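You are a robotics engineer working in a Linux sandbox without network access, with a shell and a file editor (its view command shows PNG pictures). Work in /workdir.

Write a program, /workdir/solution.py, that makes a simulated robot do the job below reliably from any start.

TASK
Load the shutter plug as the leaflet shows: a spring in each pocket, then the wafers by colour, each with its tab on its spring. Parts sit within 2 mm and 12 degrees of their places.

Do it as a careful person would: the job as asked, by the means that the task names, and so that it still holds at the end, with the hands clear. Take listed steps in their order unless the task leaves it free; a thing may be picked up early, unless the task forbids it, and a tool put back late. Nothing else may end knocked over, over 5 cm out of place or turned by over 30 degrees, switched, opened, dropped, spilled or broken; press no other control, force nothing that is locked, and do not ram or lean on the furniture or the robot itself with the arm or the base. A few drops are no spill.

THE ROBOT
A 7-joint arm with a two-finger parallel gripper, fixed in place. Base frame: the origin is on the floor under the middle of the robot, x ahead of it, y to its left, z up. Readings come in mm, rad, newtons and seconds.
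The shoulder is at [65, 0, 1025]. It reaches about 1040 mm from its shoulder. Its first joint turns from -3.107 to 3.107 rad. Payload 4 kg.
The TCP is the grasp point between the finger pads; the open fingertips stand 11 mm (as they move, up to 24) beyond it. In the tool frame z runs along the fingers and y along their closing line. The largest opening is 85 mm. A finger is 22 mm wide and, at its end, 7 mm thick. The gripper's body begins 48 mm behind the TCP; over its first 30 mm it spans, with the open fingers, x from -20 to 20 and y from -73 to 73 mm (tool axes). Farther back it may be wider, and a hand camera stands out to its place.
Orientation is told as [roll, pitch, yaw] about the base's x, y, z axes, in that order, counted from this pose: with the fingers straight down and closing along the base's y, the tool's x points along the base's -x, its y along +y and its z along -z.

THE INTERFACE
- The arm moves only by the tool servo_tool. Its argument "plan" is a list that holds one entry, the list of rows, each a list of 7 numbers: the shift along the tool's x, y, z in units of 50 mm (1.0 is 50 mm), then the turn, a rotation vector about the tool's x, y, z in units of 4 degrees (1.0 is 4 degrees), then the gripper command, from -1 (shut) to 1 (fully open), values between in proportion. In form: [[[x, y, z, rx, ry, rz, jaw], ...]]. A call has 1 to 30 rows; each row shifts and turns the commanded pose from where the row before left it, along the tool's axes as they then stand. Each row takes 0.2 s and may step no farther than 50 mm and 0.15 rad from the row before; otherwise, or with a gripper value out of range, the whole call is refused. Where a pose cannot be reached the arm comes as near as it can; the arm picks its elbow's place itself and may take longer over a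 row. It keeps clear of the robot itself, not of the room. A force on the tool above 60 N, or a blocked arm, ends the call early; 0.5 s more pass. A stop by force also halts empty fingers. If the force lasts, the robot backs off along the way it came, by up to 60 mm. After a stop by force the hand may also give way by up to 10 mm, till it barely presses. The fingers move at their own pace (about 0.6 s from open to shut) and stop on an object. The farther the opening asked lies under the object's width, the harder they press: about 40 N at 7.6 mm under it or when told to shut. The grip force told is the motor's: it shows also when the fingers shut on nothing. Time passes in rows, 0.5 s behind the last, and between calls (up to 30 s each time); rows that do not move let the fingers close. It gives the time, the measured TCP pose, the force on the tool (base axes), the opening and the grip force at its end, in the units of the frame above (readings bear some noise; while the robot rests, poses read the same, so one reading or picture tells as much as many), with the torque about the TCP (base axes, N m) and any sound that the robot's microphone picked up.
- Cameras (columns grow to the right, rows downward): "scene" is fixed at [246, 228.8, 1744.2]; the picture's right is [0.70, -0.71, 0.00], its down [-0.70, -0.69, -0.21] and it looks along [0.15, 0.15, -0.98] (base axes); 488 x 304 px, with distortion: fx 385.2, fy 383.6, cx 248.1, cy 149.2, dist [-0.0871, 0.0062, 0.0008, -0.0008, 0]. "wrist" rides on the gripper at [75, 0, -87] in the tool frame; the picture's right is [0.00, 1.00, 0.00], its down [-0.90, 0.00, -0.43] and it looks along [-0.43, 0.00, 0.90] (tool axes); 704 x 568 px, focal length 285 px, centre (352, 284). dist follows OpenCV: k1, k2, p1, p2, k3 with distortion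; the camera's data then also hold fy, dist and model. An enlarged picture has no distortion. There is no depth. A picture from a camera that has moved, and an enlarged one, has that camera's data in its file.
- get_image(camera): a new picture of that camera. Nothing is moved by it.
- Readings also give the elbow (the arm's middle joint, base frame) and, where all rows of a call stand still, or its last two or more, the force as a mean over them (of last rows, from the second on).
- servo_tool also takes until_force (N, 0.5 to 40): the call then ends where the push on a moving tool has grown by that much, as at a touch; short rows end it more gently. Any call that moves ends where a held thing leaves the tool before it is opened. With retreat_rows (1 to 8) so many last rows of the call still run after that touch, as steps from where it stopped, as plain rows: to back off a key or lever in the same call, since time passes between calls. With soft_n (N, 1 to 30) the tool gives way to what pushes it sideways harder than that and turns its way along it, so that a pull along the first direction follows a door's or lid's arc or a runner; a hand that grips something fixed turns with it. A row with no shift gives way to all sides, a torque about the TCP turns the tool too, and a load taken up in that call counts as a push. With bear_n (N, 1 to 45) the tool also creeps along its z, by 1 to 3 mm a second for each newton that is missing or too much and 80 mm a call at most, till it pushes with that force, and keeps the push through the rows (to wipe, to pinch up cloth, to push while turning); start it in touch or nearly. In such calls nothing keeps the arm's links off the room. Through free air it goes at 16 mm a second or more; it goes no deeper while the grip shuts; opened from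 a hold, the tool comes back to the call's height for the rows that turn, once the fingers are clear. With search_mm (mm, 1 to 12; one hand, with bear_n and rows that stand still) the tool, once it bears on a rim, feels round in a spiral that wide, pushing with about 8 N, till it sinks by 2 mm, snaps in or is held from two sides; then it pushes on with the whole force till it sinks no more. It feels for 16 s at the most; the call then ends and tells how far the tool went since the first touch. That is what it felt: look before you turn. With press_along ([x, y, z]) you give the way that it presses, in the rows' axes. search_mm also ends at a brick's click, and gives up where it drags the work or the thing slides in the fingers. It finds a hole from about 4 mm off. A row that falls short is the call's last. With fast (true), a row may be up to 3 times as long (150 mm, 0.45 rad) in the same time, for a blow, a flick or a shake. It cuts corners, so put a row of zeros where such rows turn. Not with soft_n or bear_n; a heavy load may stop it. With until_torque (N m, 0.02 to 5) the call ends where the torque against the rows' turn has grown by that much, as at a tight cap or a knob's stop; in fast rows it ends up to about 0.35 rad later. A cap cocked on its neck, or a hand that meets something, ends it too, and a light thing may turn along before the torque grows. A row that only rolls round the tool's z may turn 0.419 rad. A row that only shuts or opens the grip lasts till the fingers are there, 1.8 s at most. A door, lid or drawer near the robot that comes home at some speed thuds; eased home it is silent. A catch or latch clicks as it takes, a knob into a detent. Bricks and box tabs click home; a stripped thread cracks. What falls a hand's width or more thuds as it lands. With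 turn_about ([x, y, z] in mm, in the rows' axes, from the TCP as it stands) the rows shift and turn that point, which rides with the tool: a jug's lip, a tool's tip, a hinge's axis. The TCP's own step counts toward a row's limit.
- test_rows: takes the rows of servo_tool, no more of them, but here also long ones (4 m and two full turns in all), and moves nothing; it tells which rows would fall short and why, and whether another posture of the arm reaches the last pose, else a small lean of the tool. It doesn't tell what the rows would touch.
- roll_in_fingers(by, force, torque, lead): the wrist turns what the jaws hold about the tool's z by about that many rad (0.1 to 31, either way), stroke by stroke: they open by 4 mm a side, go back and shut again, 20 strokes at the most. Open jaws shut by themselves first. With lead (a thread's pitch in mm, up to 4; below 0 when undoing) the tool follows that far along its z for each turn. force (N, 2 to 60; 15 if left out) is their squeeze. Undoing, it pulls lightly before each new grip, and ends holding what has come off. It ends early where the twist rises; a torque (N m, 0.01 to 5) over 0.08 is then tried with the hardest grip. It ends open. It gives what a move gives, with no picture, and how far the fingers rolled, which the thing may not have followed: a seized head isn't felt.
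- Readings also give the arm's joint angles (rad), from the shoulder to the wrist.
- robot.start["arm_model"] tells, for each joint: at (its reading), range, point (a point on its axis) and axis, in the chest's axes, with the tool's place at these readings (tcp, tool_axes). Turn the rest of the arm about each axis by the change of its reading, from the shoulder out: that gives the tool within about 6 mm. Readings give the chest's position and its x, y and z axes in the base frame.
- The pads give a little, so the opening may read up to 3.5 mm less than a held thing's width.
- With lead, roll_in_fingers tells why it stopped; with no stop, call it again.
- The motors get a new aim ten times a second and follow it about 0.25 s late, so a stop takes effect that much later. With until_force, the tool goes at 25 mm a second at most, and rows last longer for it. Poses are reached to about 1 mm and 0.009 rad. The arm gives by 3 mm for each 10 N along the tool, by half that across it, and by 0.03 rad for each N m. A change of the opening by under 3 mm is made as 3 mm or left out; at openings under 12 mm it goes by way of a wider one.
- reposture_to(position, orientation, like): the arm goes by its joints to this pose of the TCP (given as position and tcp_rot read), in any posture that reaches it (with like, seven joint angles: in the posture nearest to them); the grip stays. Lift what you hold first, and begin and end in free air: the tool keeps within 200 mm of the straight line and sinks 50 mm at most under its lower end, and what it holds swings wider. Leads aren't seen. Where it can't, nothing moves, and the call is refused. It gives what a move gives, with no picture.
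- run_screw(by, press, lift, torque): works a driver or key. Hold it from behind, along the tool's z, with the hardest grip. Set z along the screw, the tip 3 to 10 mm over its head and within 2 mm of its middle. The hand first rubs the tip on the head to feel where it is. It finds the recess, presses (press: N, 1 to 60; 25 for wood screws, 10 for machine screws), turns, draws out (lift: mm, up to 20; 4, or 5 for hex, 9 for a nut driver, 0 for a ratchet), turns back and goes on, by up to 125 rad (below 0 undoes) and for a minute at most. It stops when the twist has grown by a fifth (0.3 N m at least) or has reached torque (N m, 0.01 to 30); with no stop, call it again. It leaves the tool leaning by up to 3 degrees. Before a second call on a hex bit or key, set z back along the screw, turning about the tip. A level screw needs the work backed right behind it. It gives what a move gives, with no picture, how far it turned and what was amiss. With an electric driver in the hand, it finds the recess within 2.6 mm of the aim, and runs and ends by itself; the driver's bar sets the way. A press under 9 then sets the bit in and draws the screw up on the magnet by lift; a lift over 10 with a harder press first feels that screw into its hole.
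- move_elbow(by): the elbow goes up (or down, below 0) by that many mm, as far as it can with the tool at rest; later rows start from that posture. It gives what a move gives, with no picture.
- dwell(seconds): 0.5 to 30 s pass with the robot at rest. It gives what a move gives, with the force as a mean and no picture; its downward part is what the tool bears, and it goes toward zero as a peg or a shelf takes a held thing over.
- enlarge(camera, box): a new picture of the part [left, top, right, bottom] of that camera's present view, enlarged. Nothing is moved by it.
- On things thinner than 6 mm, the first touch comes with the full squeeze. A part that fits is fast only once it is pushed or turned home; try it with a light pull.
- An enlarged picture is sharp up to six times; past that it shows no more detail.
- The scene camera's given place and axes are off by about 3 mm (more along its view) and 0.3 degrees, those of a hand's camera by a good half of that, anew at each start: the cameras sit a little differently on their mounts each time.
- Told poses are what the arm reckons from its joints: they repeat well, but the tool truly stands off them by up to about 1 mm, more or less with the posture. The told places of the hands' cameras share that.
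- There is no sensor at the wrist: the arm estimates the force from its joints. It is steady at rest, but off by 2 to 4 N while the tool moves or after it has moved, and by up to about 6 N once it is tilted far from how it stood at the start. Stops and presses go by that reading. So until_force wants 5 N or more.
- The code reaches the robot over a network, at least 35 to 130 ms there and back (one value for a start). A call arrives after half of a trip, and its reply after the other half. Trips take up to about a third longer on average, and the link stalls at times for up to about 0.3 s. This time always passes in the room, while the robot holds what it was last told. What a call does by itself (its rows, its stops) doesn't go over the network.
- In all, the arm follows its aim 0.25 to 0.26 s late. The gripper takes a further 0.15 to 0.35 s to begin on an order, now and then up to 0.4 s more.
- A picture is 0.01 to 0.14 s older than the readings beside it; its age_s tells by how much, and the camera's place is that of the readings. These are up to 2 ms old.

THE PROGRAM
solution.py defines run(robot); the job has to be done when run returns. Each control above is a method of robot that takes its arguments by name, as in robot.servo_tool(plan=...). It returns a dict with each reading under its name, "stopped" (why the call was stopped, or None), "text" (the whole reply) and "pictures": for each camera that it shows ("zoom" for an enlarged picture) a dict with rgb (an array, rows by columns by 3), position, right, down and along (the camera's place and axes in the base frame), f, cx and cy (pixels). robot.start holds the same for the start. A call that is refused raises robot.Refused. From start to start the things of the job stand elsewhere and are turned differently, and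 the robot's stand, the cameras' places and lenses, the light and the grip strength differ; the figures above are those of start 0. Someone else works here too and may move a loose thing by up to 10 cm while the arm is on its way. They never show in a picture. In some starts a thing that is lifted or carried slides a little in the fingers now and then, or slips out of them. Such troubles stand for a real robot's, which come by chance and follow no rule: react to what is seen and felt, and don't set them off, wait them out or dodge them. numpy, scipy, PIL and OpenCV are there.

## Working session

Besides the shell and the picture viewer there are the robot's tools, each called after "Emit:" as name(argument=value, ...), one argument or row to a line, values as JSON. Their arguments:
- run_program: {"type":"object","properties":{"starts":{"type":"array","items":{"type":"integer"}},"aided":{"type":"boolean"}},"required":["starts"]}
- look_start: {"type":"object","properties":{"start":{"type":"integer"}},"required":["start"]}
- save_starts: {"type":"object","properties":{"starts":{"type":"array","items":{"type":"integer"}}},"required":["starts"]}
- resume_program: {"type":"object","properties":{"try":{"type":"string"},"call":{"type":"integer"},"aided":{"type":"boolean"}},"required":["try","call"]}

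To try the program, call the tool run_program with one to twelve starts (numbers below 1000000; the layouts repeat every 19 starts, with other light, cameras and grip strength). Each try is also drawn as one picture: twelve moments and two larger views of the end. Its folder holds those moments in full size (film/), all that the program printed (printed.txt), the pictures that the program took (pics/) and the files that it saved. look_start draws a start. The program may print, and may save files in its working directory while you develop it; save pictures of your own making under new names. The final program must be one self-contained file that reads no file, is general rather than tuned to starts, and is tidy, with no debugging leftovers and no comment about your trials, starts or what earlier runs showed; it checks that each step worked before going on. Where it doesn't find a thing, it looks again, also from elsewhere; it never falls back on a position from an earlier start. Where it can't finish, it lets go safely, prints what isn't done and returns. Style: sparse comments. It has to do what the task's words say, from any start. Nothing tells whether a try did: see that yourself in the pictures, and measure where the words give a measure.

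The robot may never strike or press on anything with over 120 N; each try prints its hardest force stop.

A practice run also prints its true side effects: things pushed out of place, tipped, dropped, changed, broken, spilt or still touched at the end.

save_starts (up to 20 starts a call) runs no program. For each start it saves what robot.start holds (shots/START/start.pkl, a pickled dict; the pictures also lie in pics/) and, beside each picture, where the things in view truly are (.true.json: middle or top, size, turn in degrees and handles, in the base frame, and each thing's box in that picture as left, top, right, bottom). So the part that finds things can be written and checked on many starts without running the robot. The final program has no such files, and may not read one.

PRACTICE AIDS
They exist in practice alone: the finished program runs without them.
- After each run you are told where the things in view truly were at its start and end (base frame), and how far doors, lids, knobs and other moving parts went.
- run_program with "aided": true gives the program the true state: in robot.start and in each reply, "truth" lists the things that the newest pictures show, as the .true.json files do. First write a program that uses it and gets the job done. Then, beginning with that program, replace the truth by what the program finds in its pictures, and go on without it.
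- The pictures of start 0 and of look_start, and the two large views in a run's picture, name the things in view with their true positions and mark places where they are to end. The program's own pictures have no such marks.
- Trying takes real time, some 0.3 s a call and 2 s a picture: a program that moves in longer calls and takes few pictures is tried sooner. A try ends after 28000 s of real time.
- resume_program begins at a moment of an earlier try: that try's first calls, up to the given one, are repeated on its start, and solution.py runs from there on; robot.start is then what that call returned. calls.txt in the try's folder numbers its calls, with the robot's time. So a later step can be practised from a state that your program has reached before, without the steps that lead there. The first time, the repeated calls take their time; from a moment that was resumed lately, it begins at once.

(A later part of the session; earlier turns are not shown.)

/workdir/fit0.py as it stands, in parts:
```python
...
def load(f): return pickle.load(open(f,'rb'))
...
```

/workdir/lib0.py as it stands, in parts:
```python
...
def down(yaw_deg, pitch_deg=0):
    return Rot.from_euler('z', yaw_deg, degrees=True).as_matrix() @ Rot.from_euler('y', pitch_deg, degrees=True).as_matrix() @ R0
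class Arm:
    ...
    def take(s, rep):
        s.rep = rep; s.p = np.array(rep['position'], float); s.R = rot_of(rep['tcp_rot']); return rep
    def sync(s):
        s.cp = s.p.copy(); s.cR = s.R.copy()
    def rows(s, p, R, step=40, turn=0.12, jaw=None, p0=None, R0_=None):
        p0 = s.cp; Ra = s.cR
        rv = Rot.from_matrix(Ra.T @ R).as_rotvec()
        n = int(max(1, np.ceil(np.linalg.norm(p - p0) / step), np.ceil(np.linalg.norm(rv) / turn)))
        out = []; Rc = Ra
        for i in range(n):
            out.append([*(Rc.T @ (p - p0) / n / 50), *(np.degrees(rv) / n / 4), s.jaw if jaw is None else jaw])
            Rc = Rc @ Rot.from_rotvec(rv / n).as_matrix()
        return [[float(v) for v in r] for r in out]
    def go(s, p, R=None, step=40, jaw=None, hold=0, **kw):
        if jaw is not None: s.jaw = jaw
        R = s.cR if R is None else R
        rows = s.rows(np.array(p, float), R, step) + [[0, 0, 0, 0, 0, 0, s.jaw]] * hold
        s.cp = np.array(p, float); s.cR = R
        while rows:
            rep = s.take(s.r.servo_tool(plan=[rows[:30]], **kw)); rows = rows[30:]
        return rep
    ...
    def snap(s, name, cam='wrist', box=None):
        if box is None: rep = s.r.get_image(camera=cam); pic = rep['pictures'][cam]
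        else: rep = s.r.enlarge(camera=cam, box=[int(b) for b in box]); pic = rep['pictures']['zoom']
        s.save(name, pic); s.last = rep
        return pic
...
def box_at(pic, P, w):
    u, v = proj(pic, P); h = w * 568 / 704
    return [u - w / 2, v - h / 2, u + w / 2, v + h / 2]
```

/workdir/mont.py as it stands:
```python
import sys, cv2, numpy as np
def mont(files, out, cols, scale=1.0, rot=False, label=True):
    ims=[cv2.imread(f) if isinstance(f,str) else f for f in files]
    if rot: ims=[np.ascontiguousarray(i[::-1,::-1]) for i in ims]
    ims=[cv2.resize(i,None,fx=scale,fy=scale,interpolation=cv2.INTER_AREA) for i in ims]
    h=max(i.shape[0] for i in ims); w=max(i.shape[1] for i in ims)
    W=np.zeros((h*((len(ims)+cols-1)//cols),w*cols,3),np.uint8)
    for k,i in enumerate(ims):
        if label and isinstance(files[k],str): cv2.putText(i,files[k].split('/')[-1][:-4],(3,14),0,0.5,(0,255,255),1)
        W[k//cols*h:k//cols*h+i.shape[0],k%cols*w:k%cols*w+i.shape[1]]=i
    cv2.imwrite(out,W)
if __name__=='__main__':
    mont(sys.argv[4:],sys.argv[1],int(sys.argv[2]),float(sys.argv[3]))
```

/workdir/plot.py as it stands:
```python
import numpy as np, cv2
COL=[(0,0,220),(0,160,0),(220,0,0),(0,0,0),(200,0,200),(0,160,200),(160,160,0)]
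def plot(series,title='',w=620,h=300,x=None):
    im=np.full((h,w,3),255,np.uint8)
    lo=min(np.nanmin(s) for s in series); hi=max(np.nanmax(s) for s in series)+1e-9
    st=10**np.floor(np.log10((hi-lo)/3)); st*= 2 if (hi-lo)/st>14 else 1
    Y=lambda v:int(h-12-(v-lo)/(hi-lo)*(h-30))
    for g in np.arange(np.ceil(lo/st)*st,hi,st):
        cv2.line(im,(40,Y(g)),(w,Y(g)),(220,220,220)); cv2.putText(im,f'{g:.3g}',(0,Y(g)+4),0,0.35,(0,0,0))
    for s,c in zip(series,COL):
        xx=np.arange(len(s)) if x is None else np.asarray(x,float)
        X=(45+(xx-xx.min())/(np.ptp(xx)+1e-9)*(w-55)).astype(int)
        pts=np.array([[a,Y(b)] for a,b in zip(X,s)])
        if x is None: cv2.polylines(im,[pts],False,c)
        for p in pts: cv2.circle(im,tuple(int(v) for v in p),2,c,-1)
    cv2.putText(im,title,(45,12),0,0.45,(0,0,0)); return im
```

View /workdir/pics/m.png

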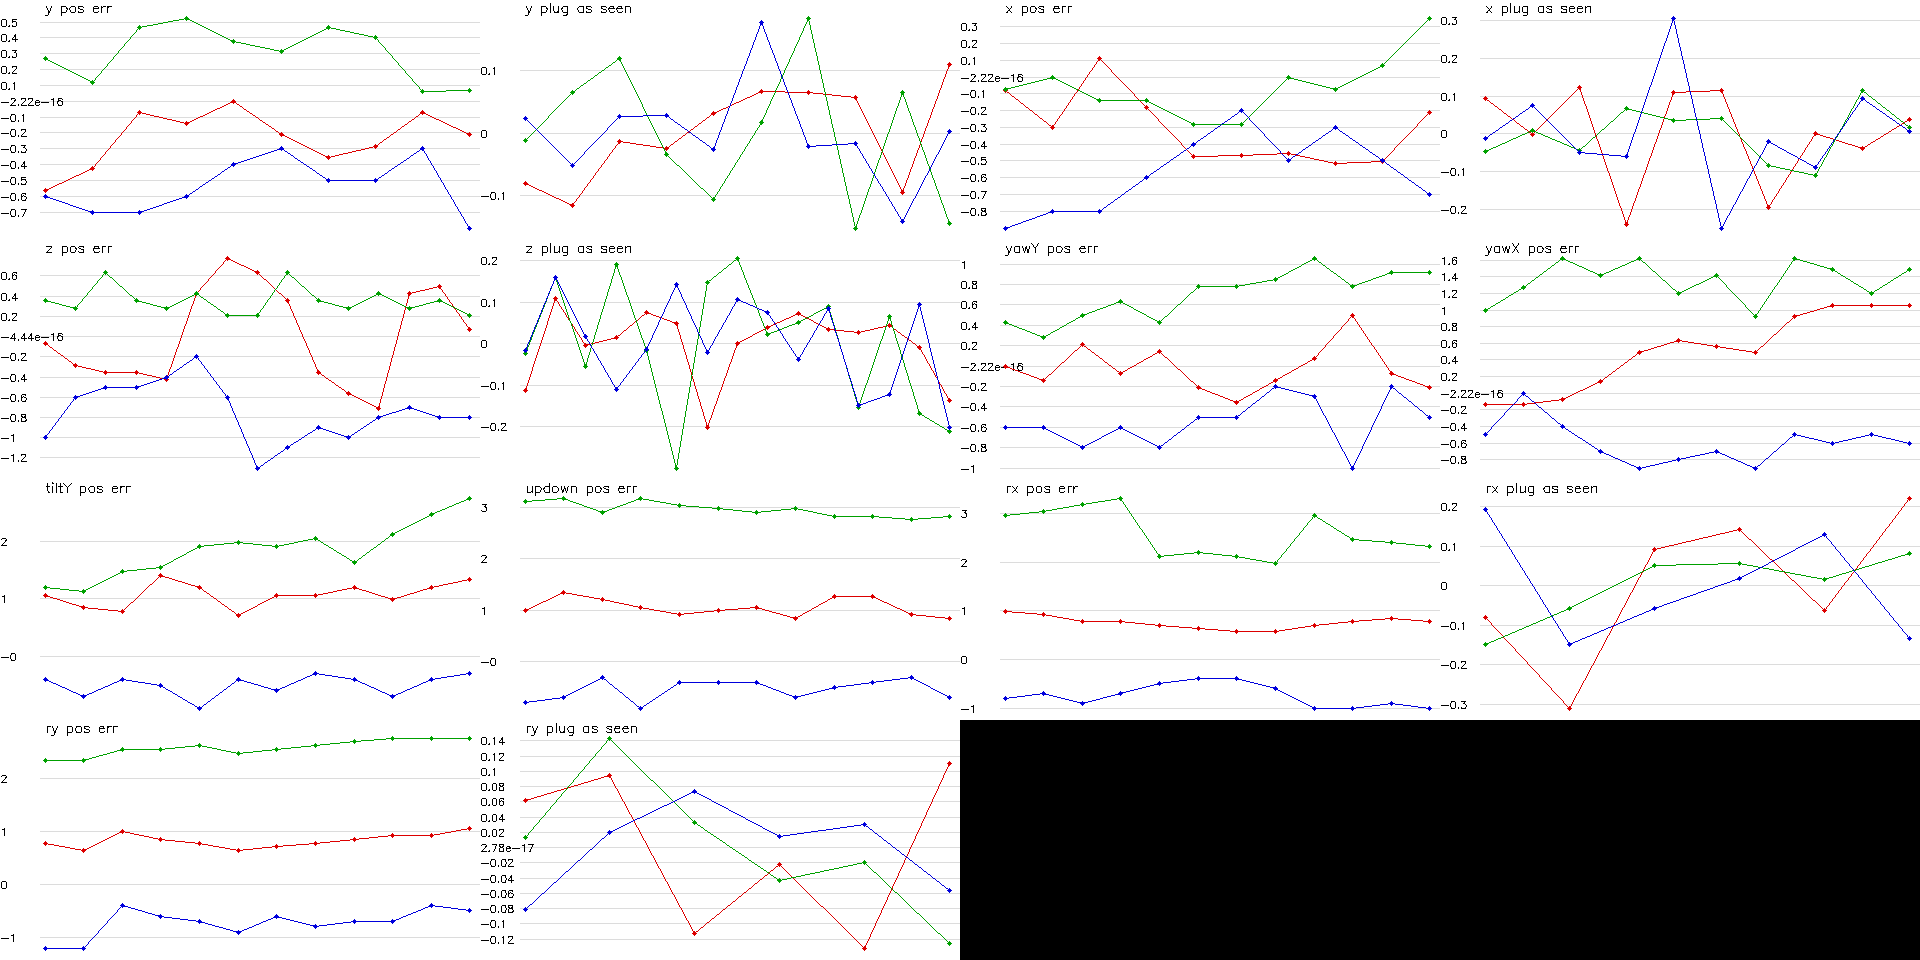

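```bash
cd /workdir; cat lib0.py > solution.py; cat >> solution.py <<'EOF'
import sys
def run(robot):
    sys.stdout = open('log.txt', 'w', buffering=1)
    a = Arm(robot)
    L = []
    def show(tag):
        r = a.rep
        L.append((tag, a.cp.copy(), a.cR.copy(), a.p.copy(), a.R.copy(), r['joint angles'], r['contact_force'], None, r['t']))
    a.take(robot.reposture_to(position=[400, 380, 1020], orientation=[0, 0, -np.pi / 4], like=[0.8, 0.4, 0, 1.4, 0, 1.35, 1.55]))
    a.sync()
    P = np.array([495., 460, 866]); R = down(-135)
    a.go(P, R, hold=3)
    for d in list(np.arange(1, 26) * 0.2) + list(np.arange(24, -1, -1) * 0.2):
        a.go(P + R @ [d, 0, 0], hold=3); show('x')
    for off in (0, 0.25, 0.5, 0.75):
        a.go(P + R @ [off, off, -5], hold=3)
        for d in np.arange(0, 20) * 1.0:
            a.go(P + R @ [off, off, d], hold=3); show(f'z1_{off}')
    for off in (0, 0.5):
        a.go(P + R @ [off, off, -5], hold=3)
        for d in np.arange(0, 14) * 3.0:
            a.go(P + R @ [off, off, d], hold=3); show(f'z3_{off}')
    for d in np.arange(30) * 0.07:
        a.go(P + R @ [d, d, -10]); a.go(P + R @ [d, d, 0], hold=3); show('drop')
    for d in np.arange(30) * 0.07:
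        a.go(P + R @ [d, d, -3], hold=2); a.go(P + R @ [d, d, 0], hold=3); show('drop3')
    pickle.dump(L, open('L.pkl', 'wb'))
EOF
```

```text
(no output)
```

Emit:
run_program(
  starts=[0],
)

```text
start 0: the program crashed; ended at 0 s after 1 calls; force stops 0; side effects: none; picture: runs/010_start0/film.png
truly, at the start (base frame, mm): 
truly, at the end (base frame, mm): 
Traceback (most recent call last):
  File "solution.py", line 55, in run
    a.take(robot.reposture_to(position=[400, 380, 1020], orientation=[0, 0, -np.pi / 4], like=[0.8, 0.4, 0, 1.4, 0, 1.35, 1.55]))
           ~~~~~~~~~~~~~~~~~~^^^^^^^^^^^^^^^^^^^^^^^^^^^^^^^^^^^^^^^^^^^^^^^^^^^^^^^^^^^^^^^^^^^^^^^^^^^^^^^^^^^^^^^^^^^^^^^^^^^
Refused: it found no way there; nothing moved
```

```bash
cd /workdir; python3 -c "
from plot import *; from mont import *; from fit0 import *
np.set_printoptions(precision=2,suppress=True,linewidth=200)
L=pickle.load(open('runs/010_start0/L.pkl','rb'))
ims=[];R=down(-135);P=np.array([495,460,866.])
for t in dict.fromkeys(l[0] for l in L):
    S=[l for l in L if l[0]==t]
    c=(np.array([l[1] for l in S])-P)@R; p=(np.array([l[3] for l in S])-P)@R
    ims.append(plot([*(p-c).T],t+' pos err',480,260))
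    if t in('x','z1_0','drop'): ims.append(plot([*(np.array([l[6] for l in S])@R).T],t+' force',480,260))
mont(ims,'pics/m.png',4)
"
```

```text
Traceback (most recent call last):
  File "<string>", line 4, in <module>
    L=pickle.load(open('runs/010_start0/L.pkl','rb'))
                  ~~~~^^^^^^^^^^^^^^^^^^^^^^^^^^^^^^
FileNotFoundError: [Errno 2] No such file or directory: 'runs/010_start0/L.pkl'
```

View /workdir/pics/m.png

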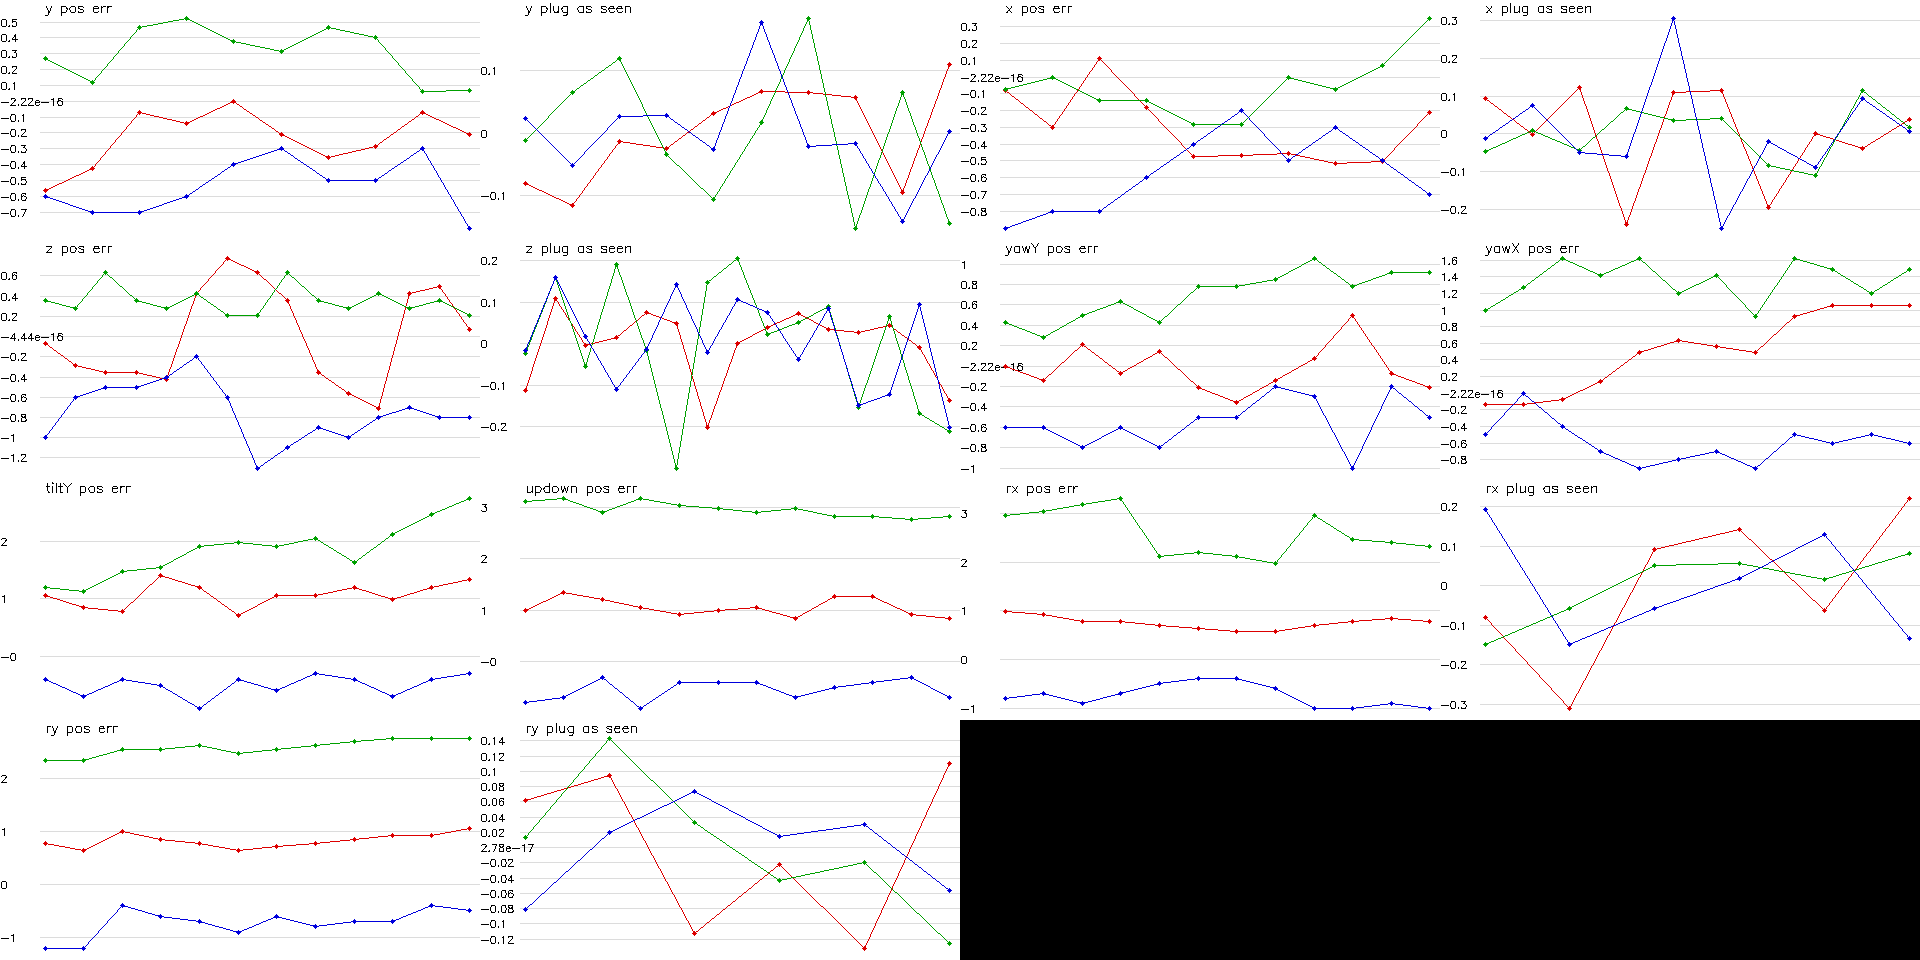

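```bash
cd /workdir; sed -i 's/^    a.take(robot.reposture_to.*$/    a.go([400, 380, 1020], down(-45), hold=3)/; s/^    a.sync()$//' solution.py; tail -25 solution.py | head -8
```

```text
    sys.stdout = open('log.txt', 'w', buffering=1)
    a = Arm(robot)
    L = []
    def show(tag):
        r = a.rep
        L.append((tag, a.cp.copy(), a.cR.copy(), a.p.copy(), a.R.copy(), r['joint angles'], r['contact_force'], None, r['t']))
    a.go([400, 380, 1020], down(-45), hold=3)
```

Emit:
run_program(
  starts=[0],
)

```text
start 0: the program ran to its end; ended at 365 s after 286 calls; force stops 0; side effects: none; picture: runs/011_start0/film.png
truly, at the start (base frame, mm): 
truly, at the end (base frame, mm): wafer spring middle [293.0, 652.0, 746.0], turned -99.0 degrees; copper wafer middle [648.0, 185.0, 763.0], turned -56.0 degrees; wafer spring middle [334.0, 623.0, 746.0], turned 161.0 degrees; brass wafer middle [585.0, 278.0, 763.0], turned -56.0 degrees; wafer spring middle [354.0, 578.0, 746.0], turned -155.0 degrees; steel wafer middle [617.0, 232.0, 763.0], turned -56.0 degrees; wafer spring middle [333.0, 544.0, 746.0], turned -178.0 degrees; steel wafer middle [601.0, 255.0, 763.0], turned -56.0 degrees; wafer spring middle [443.0, 518.0, 746.0], turned -73.0 degrees; copper wafer middle [632.0, 209.0, 763.0], turned -56.0 degrees; wafer spring middle [412.0, 499.0, 746.0], turned 137.0 degrees; brass wafer middle [570.0, 302.0, 763.0], turned -56.0 degrees; shutter plug middle [460.0, 424.0, 776.0], turned -45.0 degrees; leaflet middle [679.0, 510.0, 873.0], turned -48.0 degrees; spring holder middle [318.0, 523.0, 750.0], turned -45.0 degrees; wafer holder middle [608.0, 243.0, 749.0], turned -56.0 degrees
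```

```bash
cd /workdir; python3 -c "
from plot import *; from mont import *; from fit0 import *
np.set_printoptions(precision=2,suppress=True,linewidth=200)
L=pickle.load(open('runs/011_start0/L.pkl','rb'))
ims=[];R=down(-135);P=np.array([495,460,866.])
for t in dict.fromkeys(l[0] for l in L):
    S=[l for l in L if l[0]==t]
    c=(np.array([l[1] for l in S])-P)@R; p=(np.array([l[3] for l in S])-P)@R
    ims.append(plot([*(p-c).T],t+' pos err',480,260))
    if t in('x','z1_0','drop'): ims.append(plot([*(np.array([l[6] for l in S])@R).T],t+' force',480,260))
mont(ims,'pics/m.png',4)
"
```

```text
(no output)
```

View /workdir/pics/m.png

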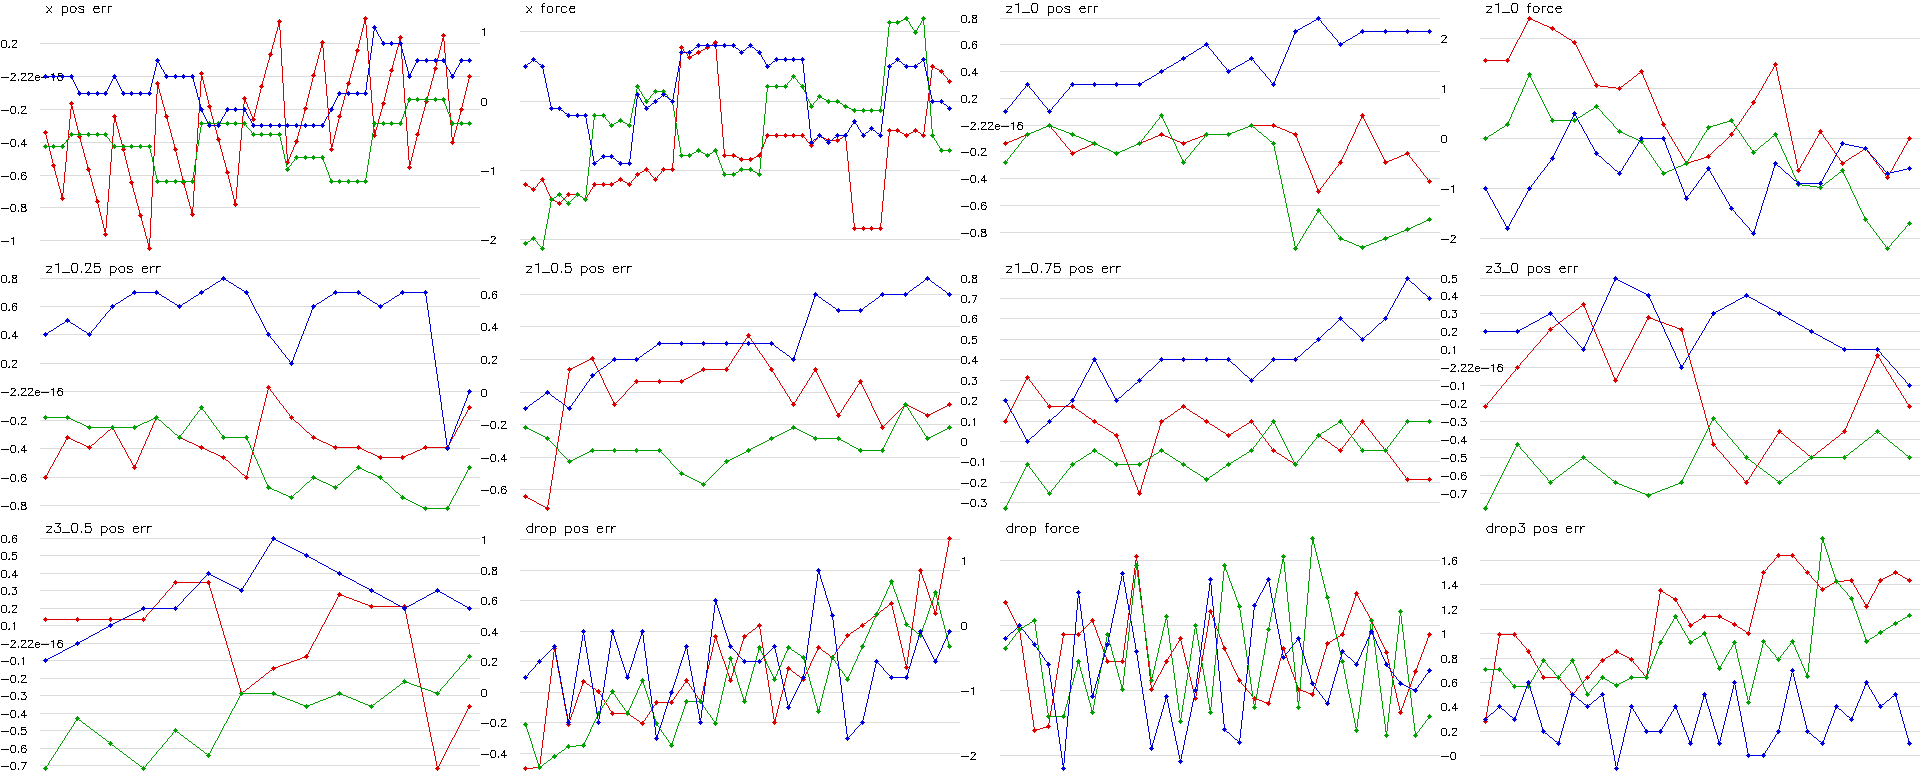

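```bash
cd /workdir; python3 - <<'EOF'
s=open('lib0.py').read()
s=s.replace("""        out = []; Rc = Ra
        for i in range(n):
            out.append([*(Rc.T @ (p - p0) / n / 50), *(np.degrees(rv) / n / 4), s.jaw if jaw is None else jaw])
            Rc = Rc @ Rot.from_rotvec(rv / n).as_matrix()
""","""        out = []
        for i in range(n):
            d = np.round(s.cR.T @ (p0 + (p - p0) * (i + 1) / n - s.cp), 1)
            w = np.round(np.degrees(Rot.from_matrix(s.cR.T @ Ra @ Rot.from_rotvec(rv * (i + 1) / n).as_matrix()).as_rotvec()), 1)
            out.append([*(d / 50), *(w / 4), s.jaw if jaw is None else jaw])
            s.cp = s.cp + s.cR @ d; s.cR = s.cR @ Rot.from_rotvec(np.radians(w)).as_matrix()
""")
s=s.replace("        s.cp = np.array(p, float); s.cR = R\n","")
open('lib0.py','w').write(s)
EOF
cat lib0.py > solution.py; cat >> solution.py <<'EOF'
import sys
def run(robot):
    sys.stdout = open('log.txt', 'w', buffering=1)
    a = Arm(robot)
    def show(tag):
        r = a.rep; print(tag, r['t'], r['position'], (a.R.T @ (a.p - a.cp)).round(2), r['finger_gap'], r['grasp_force'], r['contact_force'], r['stopped'])
    def zoom(name, P, w=118):
        a.snap(name, box=box_at(a.snap('tmp'), P, w))
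    a.take(robot.reposture_to(position=[400, 380, 1020], orientation=[0, 0, -np.pi / 4], like=[0.8, 0.4, 0, 1.4, 0, 1.35, 1.55])); a.sync()
    R = down(-135)
    s = np.array([409., 619, 740])
    a.go(s + [0, 0, 120], R)
    a.go(s + [0, 0, 70], R, jaw=-0.4, hold=3); zoom('s0', s + [0, 0, 5])
    a.go(s + [0, 0, 24 + 7] + R @ [-75, 0, -20], R, hold=3); zoom('s1', s + [0, 0, 5])
    a.go(s + [0, 0, 50], R)
    a.go(s + [0, 0, 24 + 7], R, hold=3); show('pre'); zoom('s2', s + [0, 0, 5])
    a.go(a.cp, jaw=-1, hold=6); show('grip'); zoom('s3', s + [0, 0, 5])
    a.go(a.cp + [0, 0, 60], hold=3); show('up'); zoom('s4', a.p - [0, 0, 26])
    plug = np.array([495., 459.6, 776])
    a.go(plug + [0, 0, 80], hold=3)
    a.go(plug + R @ [7.8, -16.25, 0] + [0, 0, 11 + 24 + 8], hold=3); show('hover'); zoom('s5', a.p - [0, 0, 26]);  zoom('s6', a.p - [0, 0, 26], 236)
    a.go(plug + [0, 0, 80], hold=3)
    a.go(s + [0, 0, 70]); a.go(s + [0, 0, 24 + 7.5], hold=3); show('down')
    a.go(a.cp, jaw=-0.4, hold=6); show('open'); zoom('s7', s + [0, 0, 5])
    a.go(s + [0, 0, 120])
    w = np.array([652., 348, 774]); R = down(-158)
    a.go(w + [0, 0, 100], R)
    a.go(w + [0, 0, 50], R, hold=3, jaw=0.5); zoom('w0', w - [0, 0, 8], 236); zoom('w1', w - [0, 0, 8])
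    a.go(w + [0, 0, 50], R, hold=3, jaw=-0.6)
    a.go(w + [0, 0, 24 - 6], R, hold=3); show('pre'); zoom('w2', w - [0, 0, 8])
    a.go(a.cp, jaw=-1, hold=6); show('grip'); zoom('w3', w - [0, 0, 8])
    a.go(a.cp + [0, 0, 12], step=3); a.go(a.cp + [0, 0, 50], hold=3); show('up'); zoom('w4', a.p - [0, 0, 26])
    a.go(plug + [0, 0, 100], down(-135), hold=3);  zoom('w5', a.p - [0, 0, 26])
    a.go(plug + a.cR @ [0, -3.25, 0] + [0, 0, 11 + 24 + 18], hold=3); show('hover'); zoom('w6', a.p - [0, 0, 32]);  zoom('w7', a.p - [0, 0, 32], 236)
EOF
```

```text
(no output)
```

Emit:
run_program(
  starts=[2],
)

```text
start 2: the program ran to its end; ended at 49 s after 56 calls; force stops 0; side effects: lp plug is still touched; picture: runs/012_start2/film.png
truly, at the start (base frame, mm): brass wafer middle [642.0, 374.0, 763.0], turned -68.0 degrees; steel wafer middle [662.0, 322.0, 763.0], turned -68.0 degrees; steel wafer middle [652.0, 348.0, 763.0], turned -68.0 degrees; brass wafer middle [631.0, 400.0, 763.0], turned -68.0 degrees
truly, at the end (base frame, mm): wafer spring middle [257.0, 573.0, 746.0], turned 16.0 degrees; wafer spring middle [273.0, 561.0, 746.0], turned -167.0 degrees; brass wafer middle [641.0, 375.0, 763.0], turned -68.0 degrees; wafer spring middle [332.0, 518.0, 746.0], turned -1.0 degrees; wafer spring middle [408.0, 619.0, 746.0], turned -115.0 degrees; wafer spring middle [423.0, 559.0, 746.0], turned -174.0 degrees; wafer spring middle [346.0, 486.0, 746.0], turned 57.0 degrees; brass wafer middle [631.0, 401.0, 763.0], turned -68.0 degrees; shutter plug middle [495.0, 460.0, 776.0], turned -45.0 degrees; spring holder middle [354.0, 559.0, 750.0], turned -45.0 degrees; wafer holder middle [655.0, 335.0, 749.0], turned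 -68.0 degrees; leaflet middle [759.0, 594.0, 873.0], turned -24.0 degrees
```

```bash
cd /workdir; cat runs/012_start2/log.txt; python3 -c "
from mont import *
d='runs/012_start2/'
mont([cv2.resize(cv2.imread(d+f's{k}.png')[164:404,232:472],None,fx=2,fy=2,interpolation=cv2.INTER_CUBIC) for k in (0,1,2,3,4,5,7)]+[cv2.imread(d+'s6.png')[40:520,112:592]],'pics/m.png',4)
mont([d+f'w{k}.png' for k in (0,1,2,4,6,7)],'pics/m2.png',3,0.9)
"
```

```text
pre 14.2 [408.6, 619.9, 772.0] [ 0.38 -0.9  -0.97] 25.3 0.1 [-0.6, 0.4, -0.4] None
grip 16.8 [408.7, 619.9, 772.3] [ 0.45 -0.82 -1.27] 4.0 32.6 [-0.6, 0.4, -0.2] None
up 18.6 [408.5, 620.0, 831.9] [ 0.35 -1.   -0.87] 4.0 32.5 [-1.3, 0.2, -0.2] None
hover 22.5 [488.4, 477.4, 819.6] [ 0.16 -0.99 -0.55] 4.0 32.4 [-1.0, 0.3, -0.1] None
down 27.5 [408.4, 620.1, 772.9] [ 0.38 -1.18 -1.37] 4.0 33.3 [-0.4, 0.6, -0.6] None
open 29.9 [408.4, 620.1, 772.9] [ 0.38 -1.18 -1.37] 25.9 0.1 [-0.5, 0.7, -0.7] None
pre 39.3 [651.2, 349.1, 791.0] [-0.35 -1.36  0.97] 17.6 0.1 [-0.3, 0.0, -0.2] None
grip 42.1 [651.3, 349.1, 791.2] [-0.26 -1.33  0.77] 1.9 31.1 [-1.0, 0.7, 0.1] None
up 44.8 [652.3, 348.9, 823.9] [ 0.63 -0.66 30.06] 0.0 29.3 [-1.1, 1.4, -0.2] stopped in row 1: the held thing left the tool; the commanded pose is now the measured one
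hover 49.0 [493.7, 462.4, 810.9] [ 1.02  0.39 18.06] 0.0 26.9 [-4.2, -4.8, 16.7] None
```

View /workdir/pics/m.png

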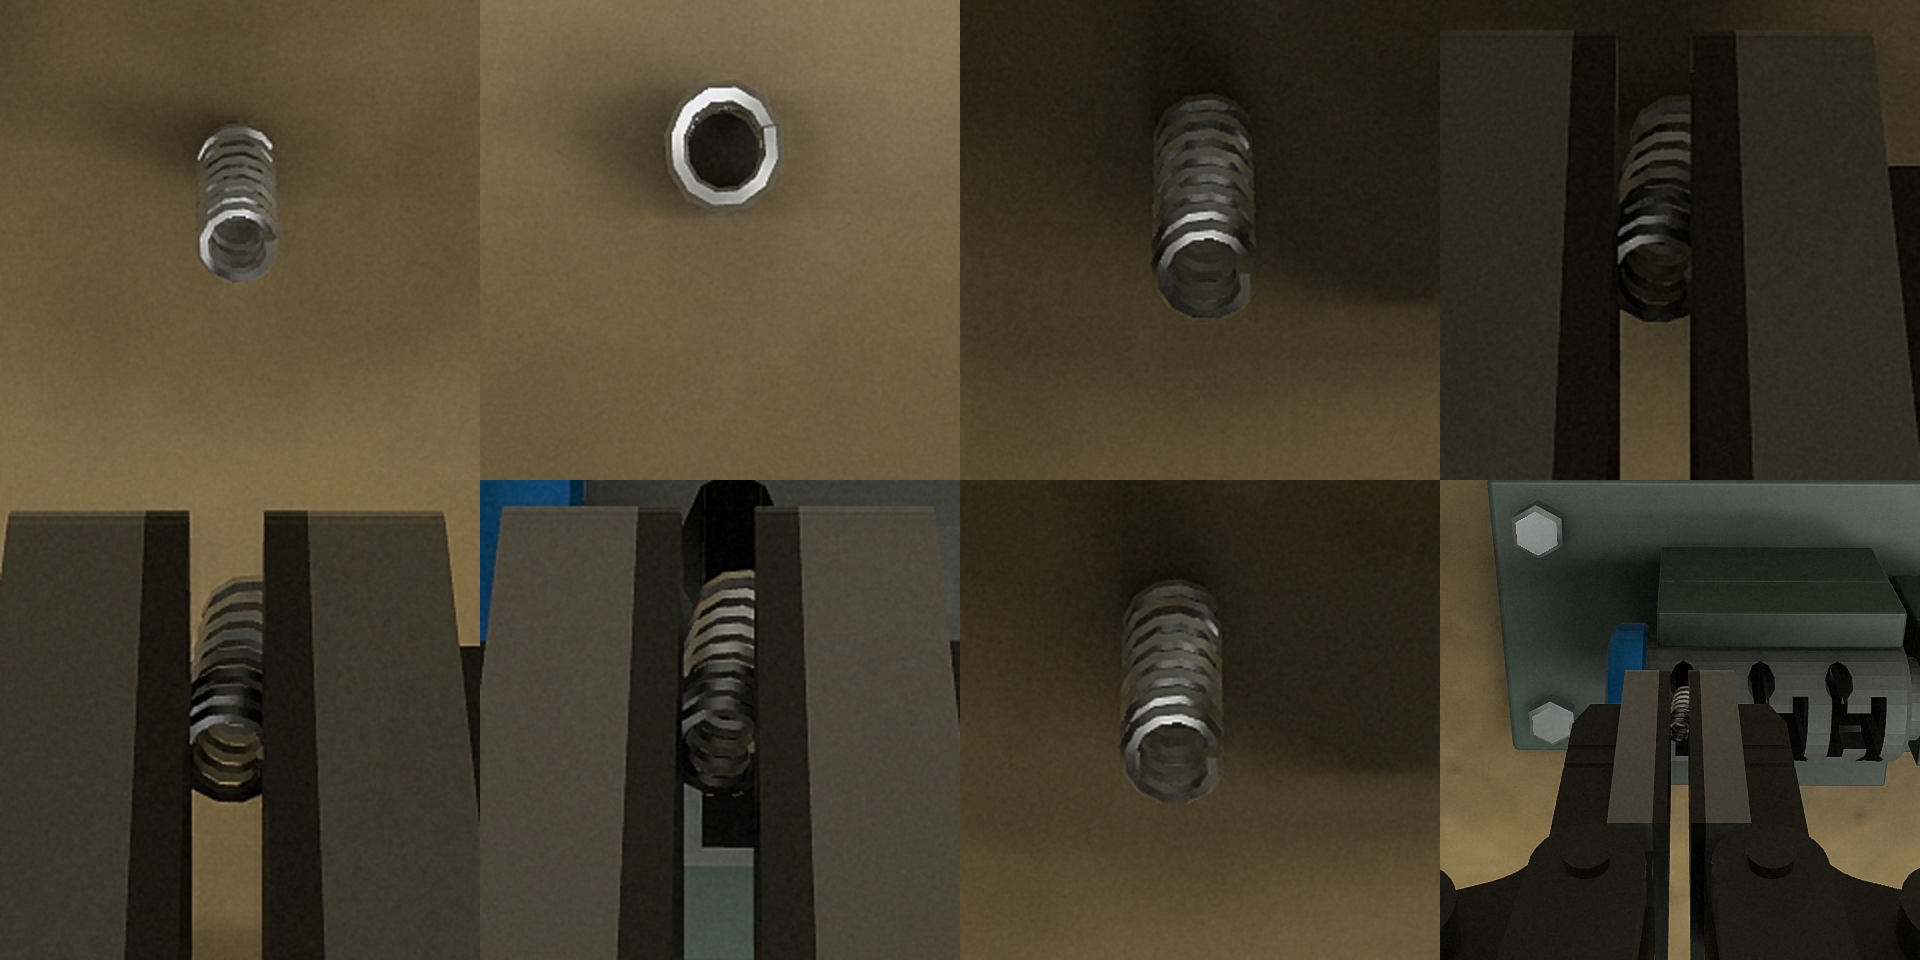

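View /workdir/pics/m2.png

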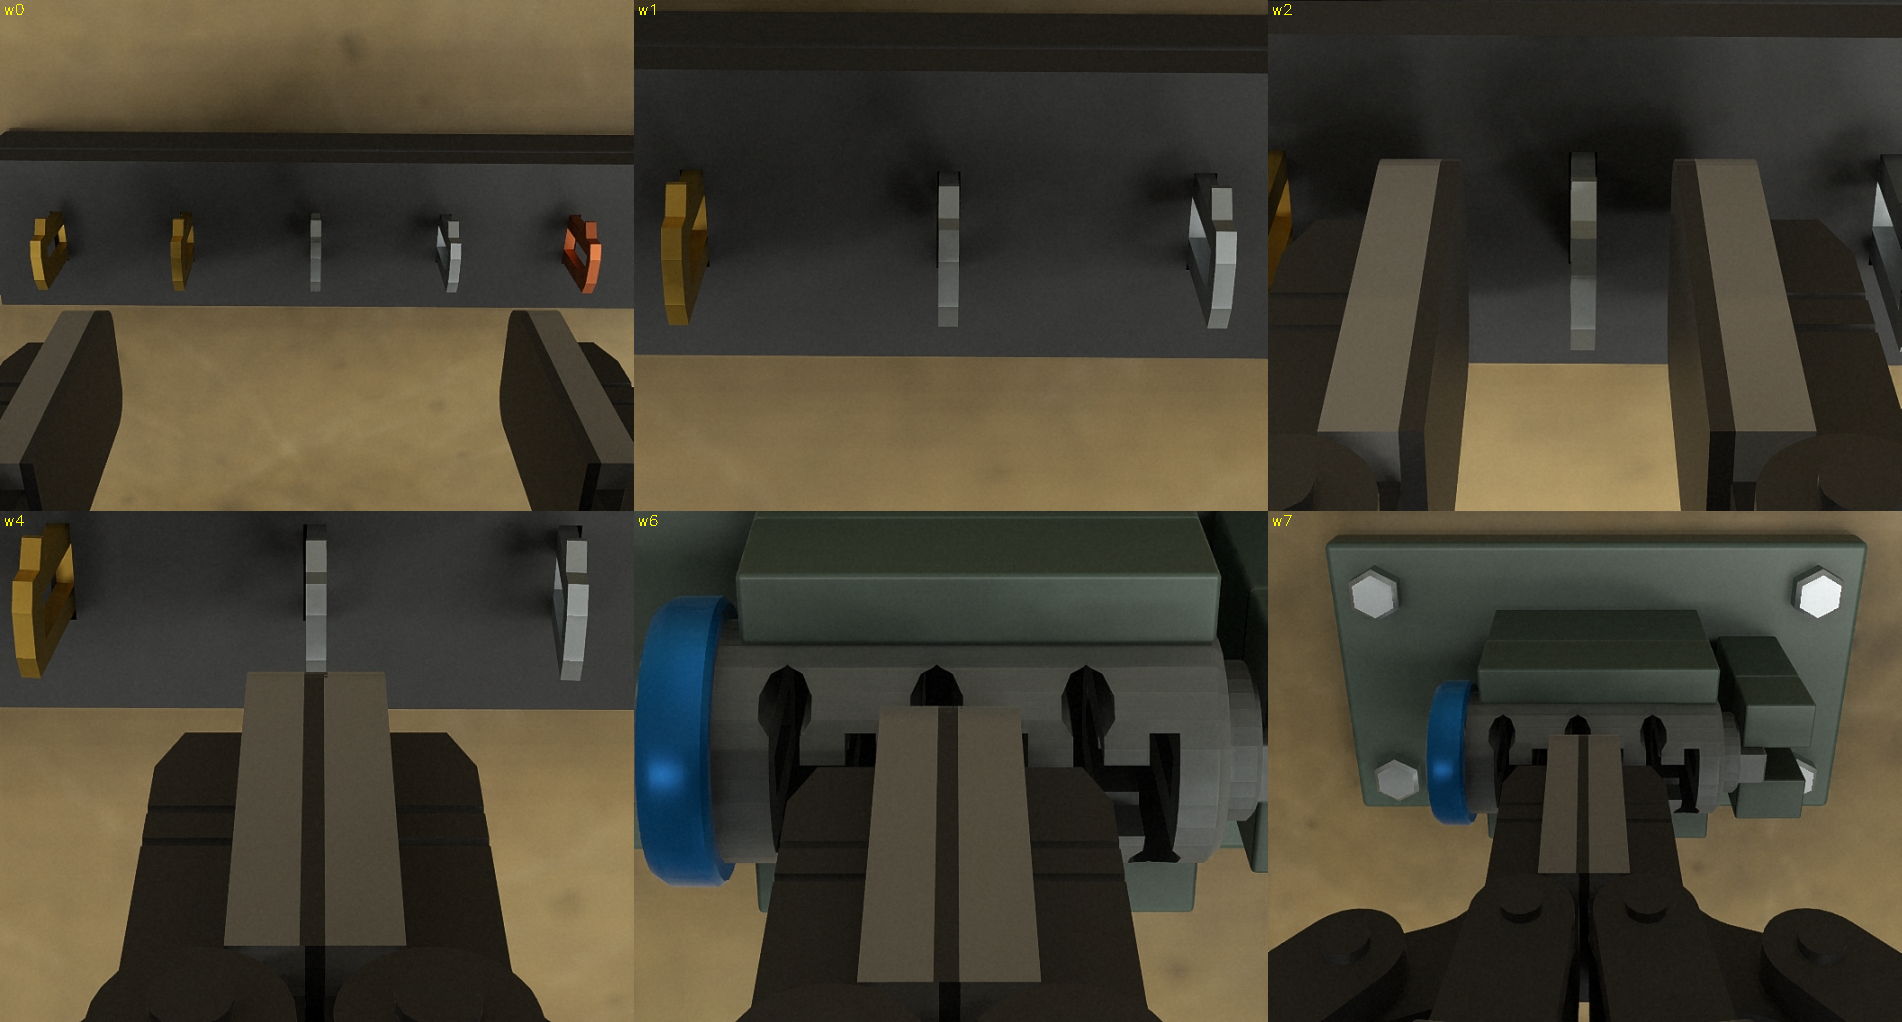

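```bash
cd /workdir; sed -n 36,50p runs/012_start2/calls.txt; python3 -c "
from mont import *
d='runs/012_start2/'
mont([d+f'w{k}.png' for k in (2,3)],'pics/m2.png',2,1)
"
```

```text
36 35.8 s get_image
37 35.9 s enlarge
38 37.9 s servo_tool
39 39.3 s servo_tool
40 39.4 s get_image
41 39.5 s enlarge
42 42.1 s servo_tool
43 42.2 s get_image
44 42.3 s enlarge
45 43.7 s servo_tool
46 44.8 s servo_tool
47 44.9 s get_image
48 45.0 s enlarge
49 47.2 s servo_tool
50 47.2 s get_image
```

View /workdir/pics/m2.png

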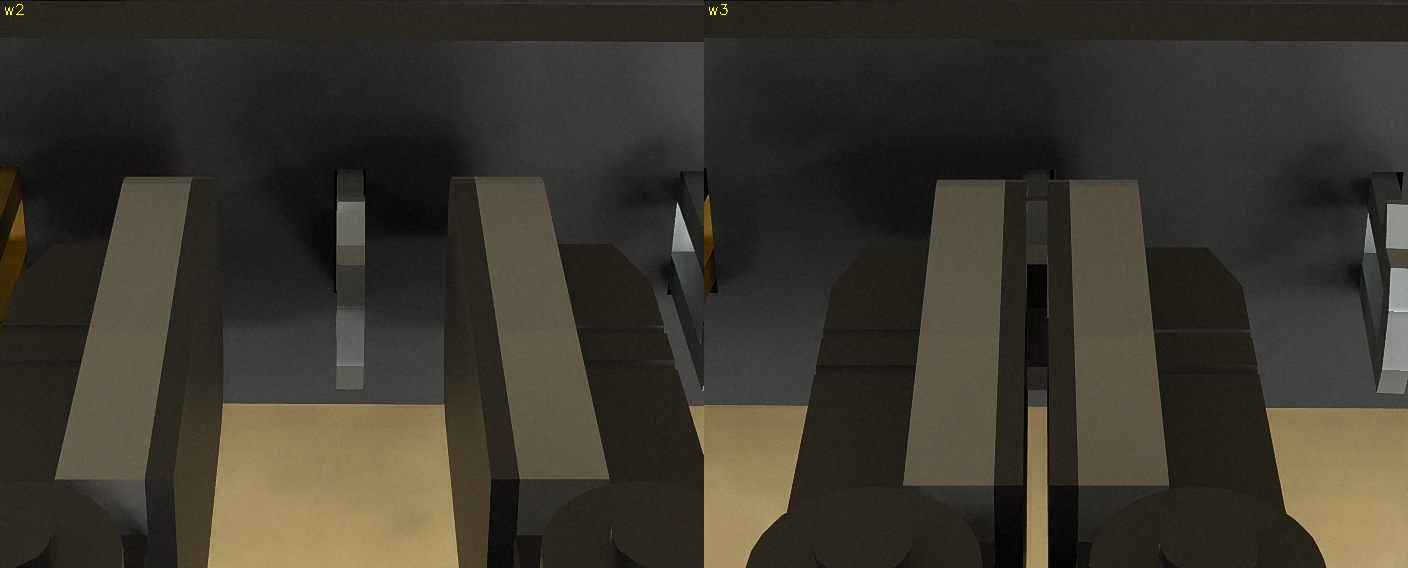

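```bash
cd /workdir; cat lib0.py > solution.py; cat >> solution.py <<'EOF'
import sys
def run(robot):
    sys.stdout = open('log.txt', 'w', buffering=1)
    a = Arm(robot); a.jaw = -1
    def show(tag):
        r = a.rep; print(tag, r['t'], r['position'], (a.R.T @ (a.p - a.cp)).round(2), r['finger_gap'], r['grasp_force'], r['contact_force'], r['stopped'])
    for k in range(9):
        a.go(a.cp + [0, 0, 3], hold=2); show('up'); a.snap(f'u{k}', box=[293, 257, 411, 352])
EOF
```

```text
(no output)
```

Emit:
resume_program(
  try="012_start2",
  call=42,
)

```text
start 2: the program ran to its end; ended at 53 s after 18 calls; force stops 0; side effects: none; picture: runs/013_start2/film.png
truly, at the start (base frame, mm): brass wafer middle [642.0, 374.0, 763.0], turned -68.0 degrees; steel wafer middle [662.0, 322.0, 763.0], turned -68.0 degrees; steel wafer middle [652.0, 348.0, 763.0], turned -68.0 degrees; brass wafer middle [631.0, 400.0, 763.0], turned -68.0 degrees
truly, at the end (base frame, mm): wafer spring middle [257.0, 573.0, 746.0], turned 16.0 degrees; copper wafer middle [682.0, 271.0, 763.0], turned -68.0 degrees; wafer spring middle [273.0, 561.0, 746.0], turned -167.0 degrees; brass wafer middle [641.0, 375.0, 763.0], turned -68.0 degrees; steel wafer middle [662.0, 323.0, 763.0], turned -68.0 degrees; steel wafer middle [651.0, 349.0, 763.0], turned -68.0 degrees; wafer spring middle [423.0, 559.0, 746.0], turned -174.0 degrees; copper wafer middle [672.0, 297.0, 763.0], turned -68.0 degrees; brass wafer middle [631.0, 401.0, 763.0], turned -68.0 degrees; wafer holder middle [655.0, 335.0, 749.0], turned -68.0 degrees; shutter plug middle [495.0, 460.0, 776.0], turned -45.0 degrees; leaflet middle [759.0, 594.0, 873.0], turned -24.0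 degrees; spring holder middle [354.0, 559.0, 750.0], turned -45.0 degrees; sealed carton middle [1085.0, 428.0, 772.0], turned -41.0 degrees; sealed carton middle [1090.0, 424.0, 837.0], turned -46.0 degrees
```

```bash
cd /workdir; d=$(ls -d runs/013*); cat $d/log.txt; python3 mont.py pics/m2.png 3 0.6 $d/u{0,1,2,3,4,8}.png
```

```text
up 43.3 [651.3, 348.7, 794.4] [-0.09  0.18 -0.3 ] 1.9 31.3 [-0.5, 0.2, -0.5] None
up 44.6 [650.9, 348.8, 797.6] [-0.43 -0.07 -0.5 ] 1.9 31.5 [-0.9, 0.2, -0.9] None
up 45.9 [651.4, 349.5, 800.7] [ 0.29 -0.54 -0.6 ] 0.0 17.5 [-0.9, 0.8, 0.8] None
up 46.6 [651.1, 349.2, 801.5] [-0.1  -0.37  1.6 ] 0.0 29.6 [-1.9, 0.8, 0.5] stopped in row 1: the held thing left the tool; the commanded pose is now the measured one
up 47.8 [651.3, 349.4, 804.6] [ 0.15 -0.49  1.5 ] 0.0 29.5 [-1.2, 0.0, -1.0] None
up 49.1 [651.4, 349.3, 807.7] [ 0.19 -0.37  1.4 ] 0.0 29.9 [-1.2, 0.8, 0.2] None
up 50.4 [650.9, 349.1, 810.6] [-0.35 -0.37  1.5 ] 0.0 29.7 [-0.9, -0.1, -0.7] None
up 51.7 [651.1, 349.4, 813.6] [-0.06 -0.58  1.5 ] 0.0 29.6 [-1.1, 0.1, -0.6] None
up 53.0 [651.0, 349.0, 816.5] [-0.32 -0.26  1.6 ] 0.0 29.2 [-2.1, 1.0, -0.9] None
```

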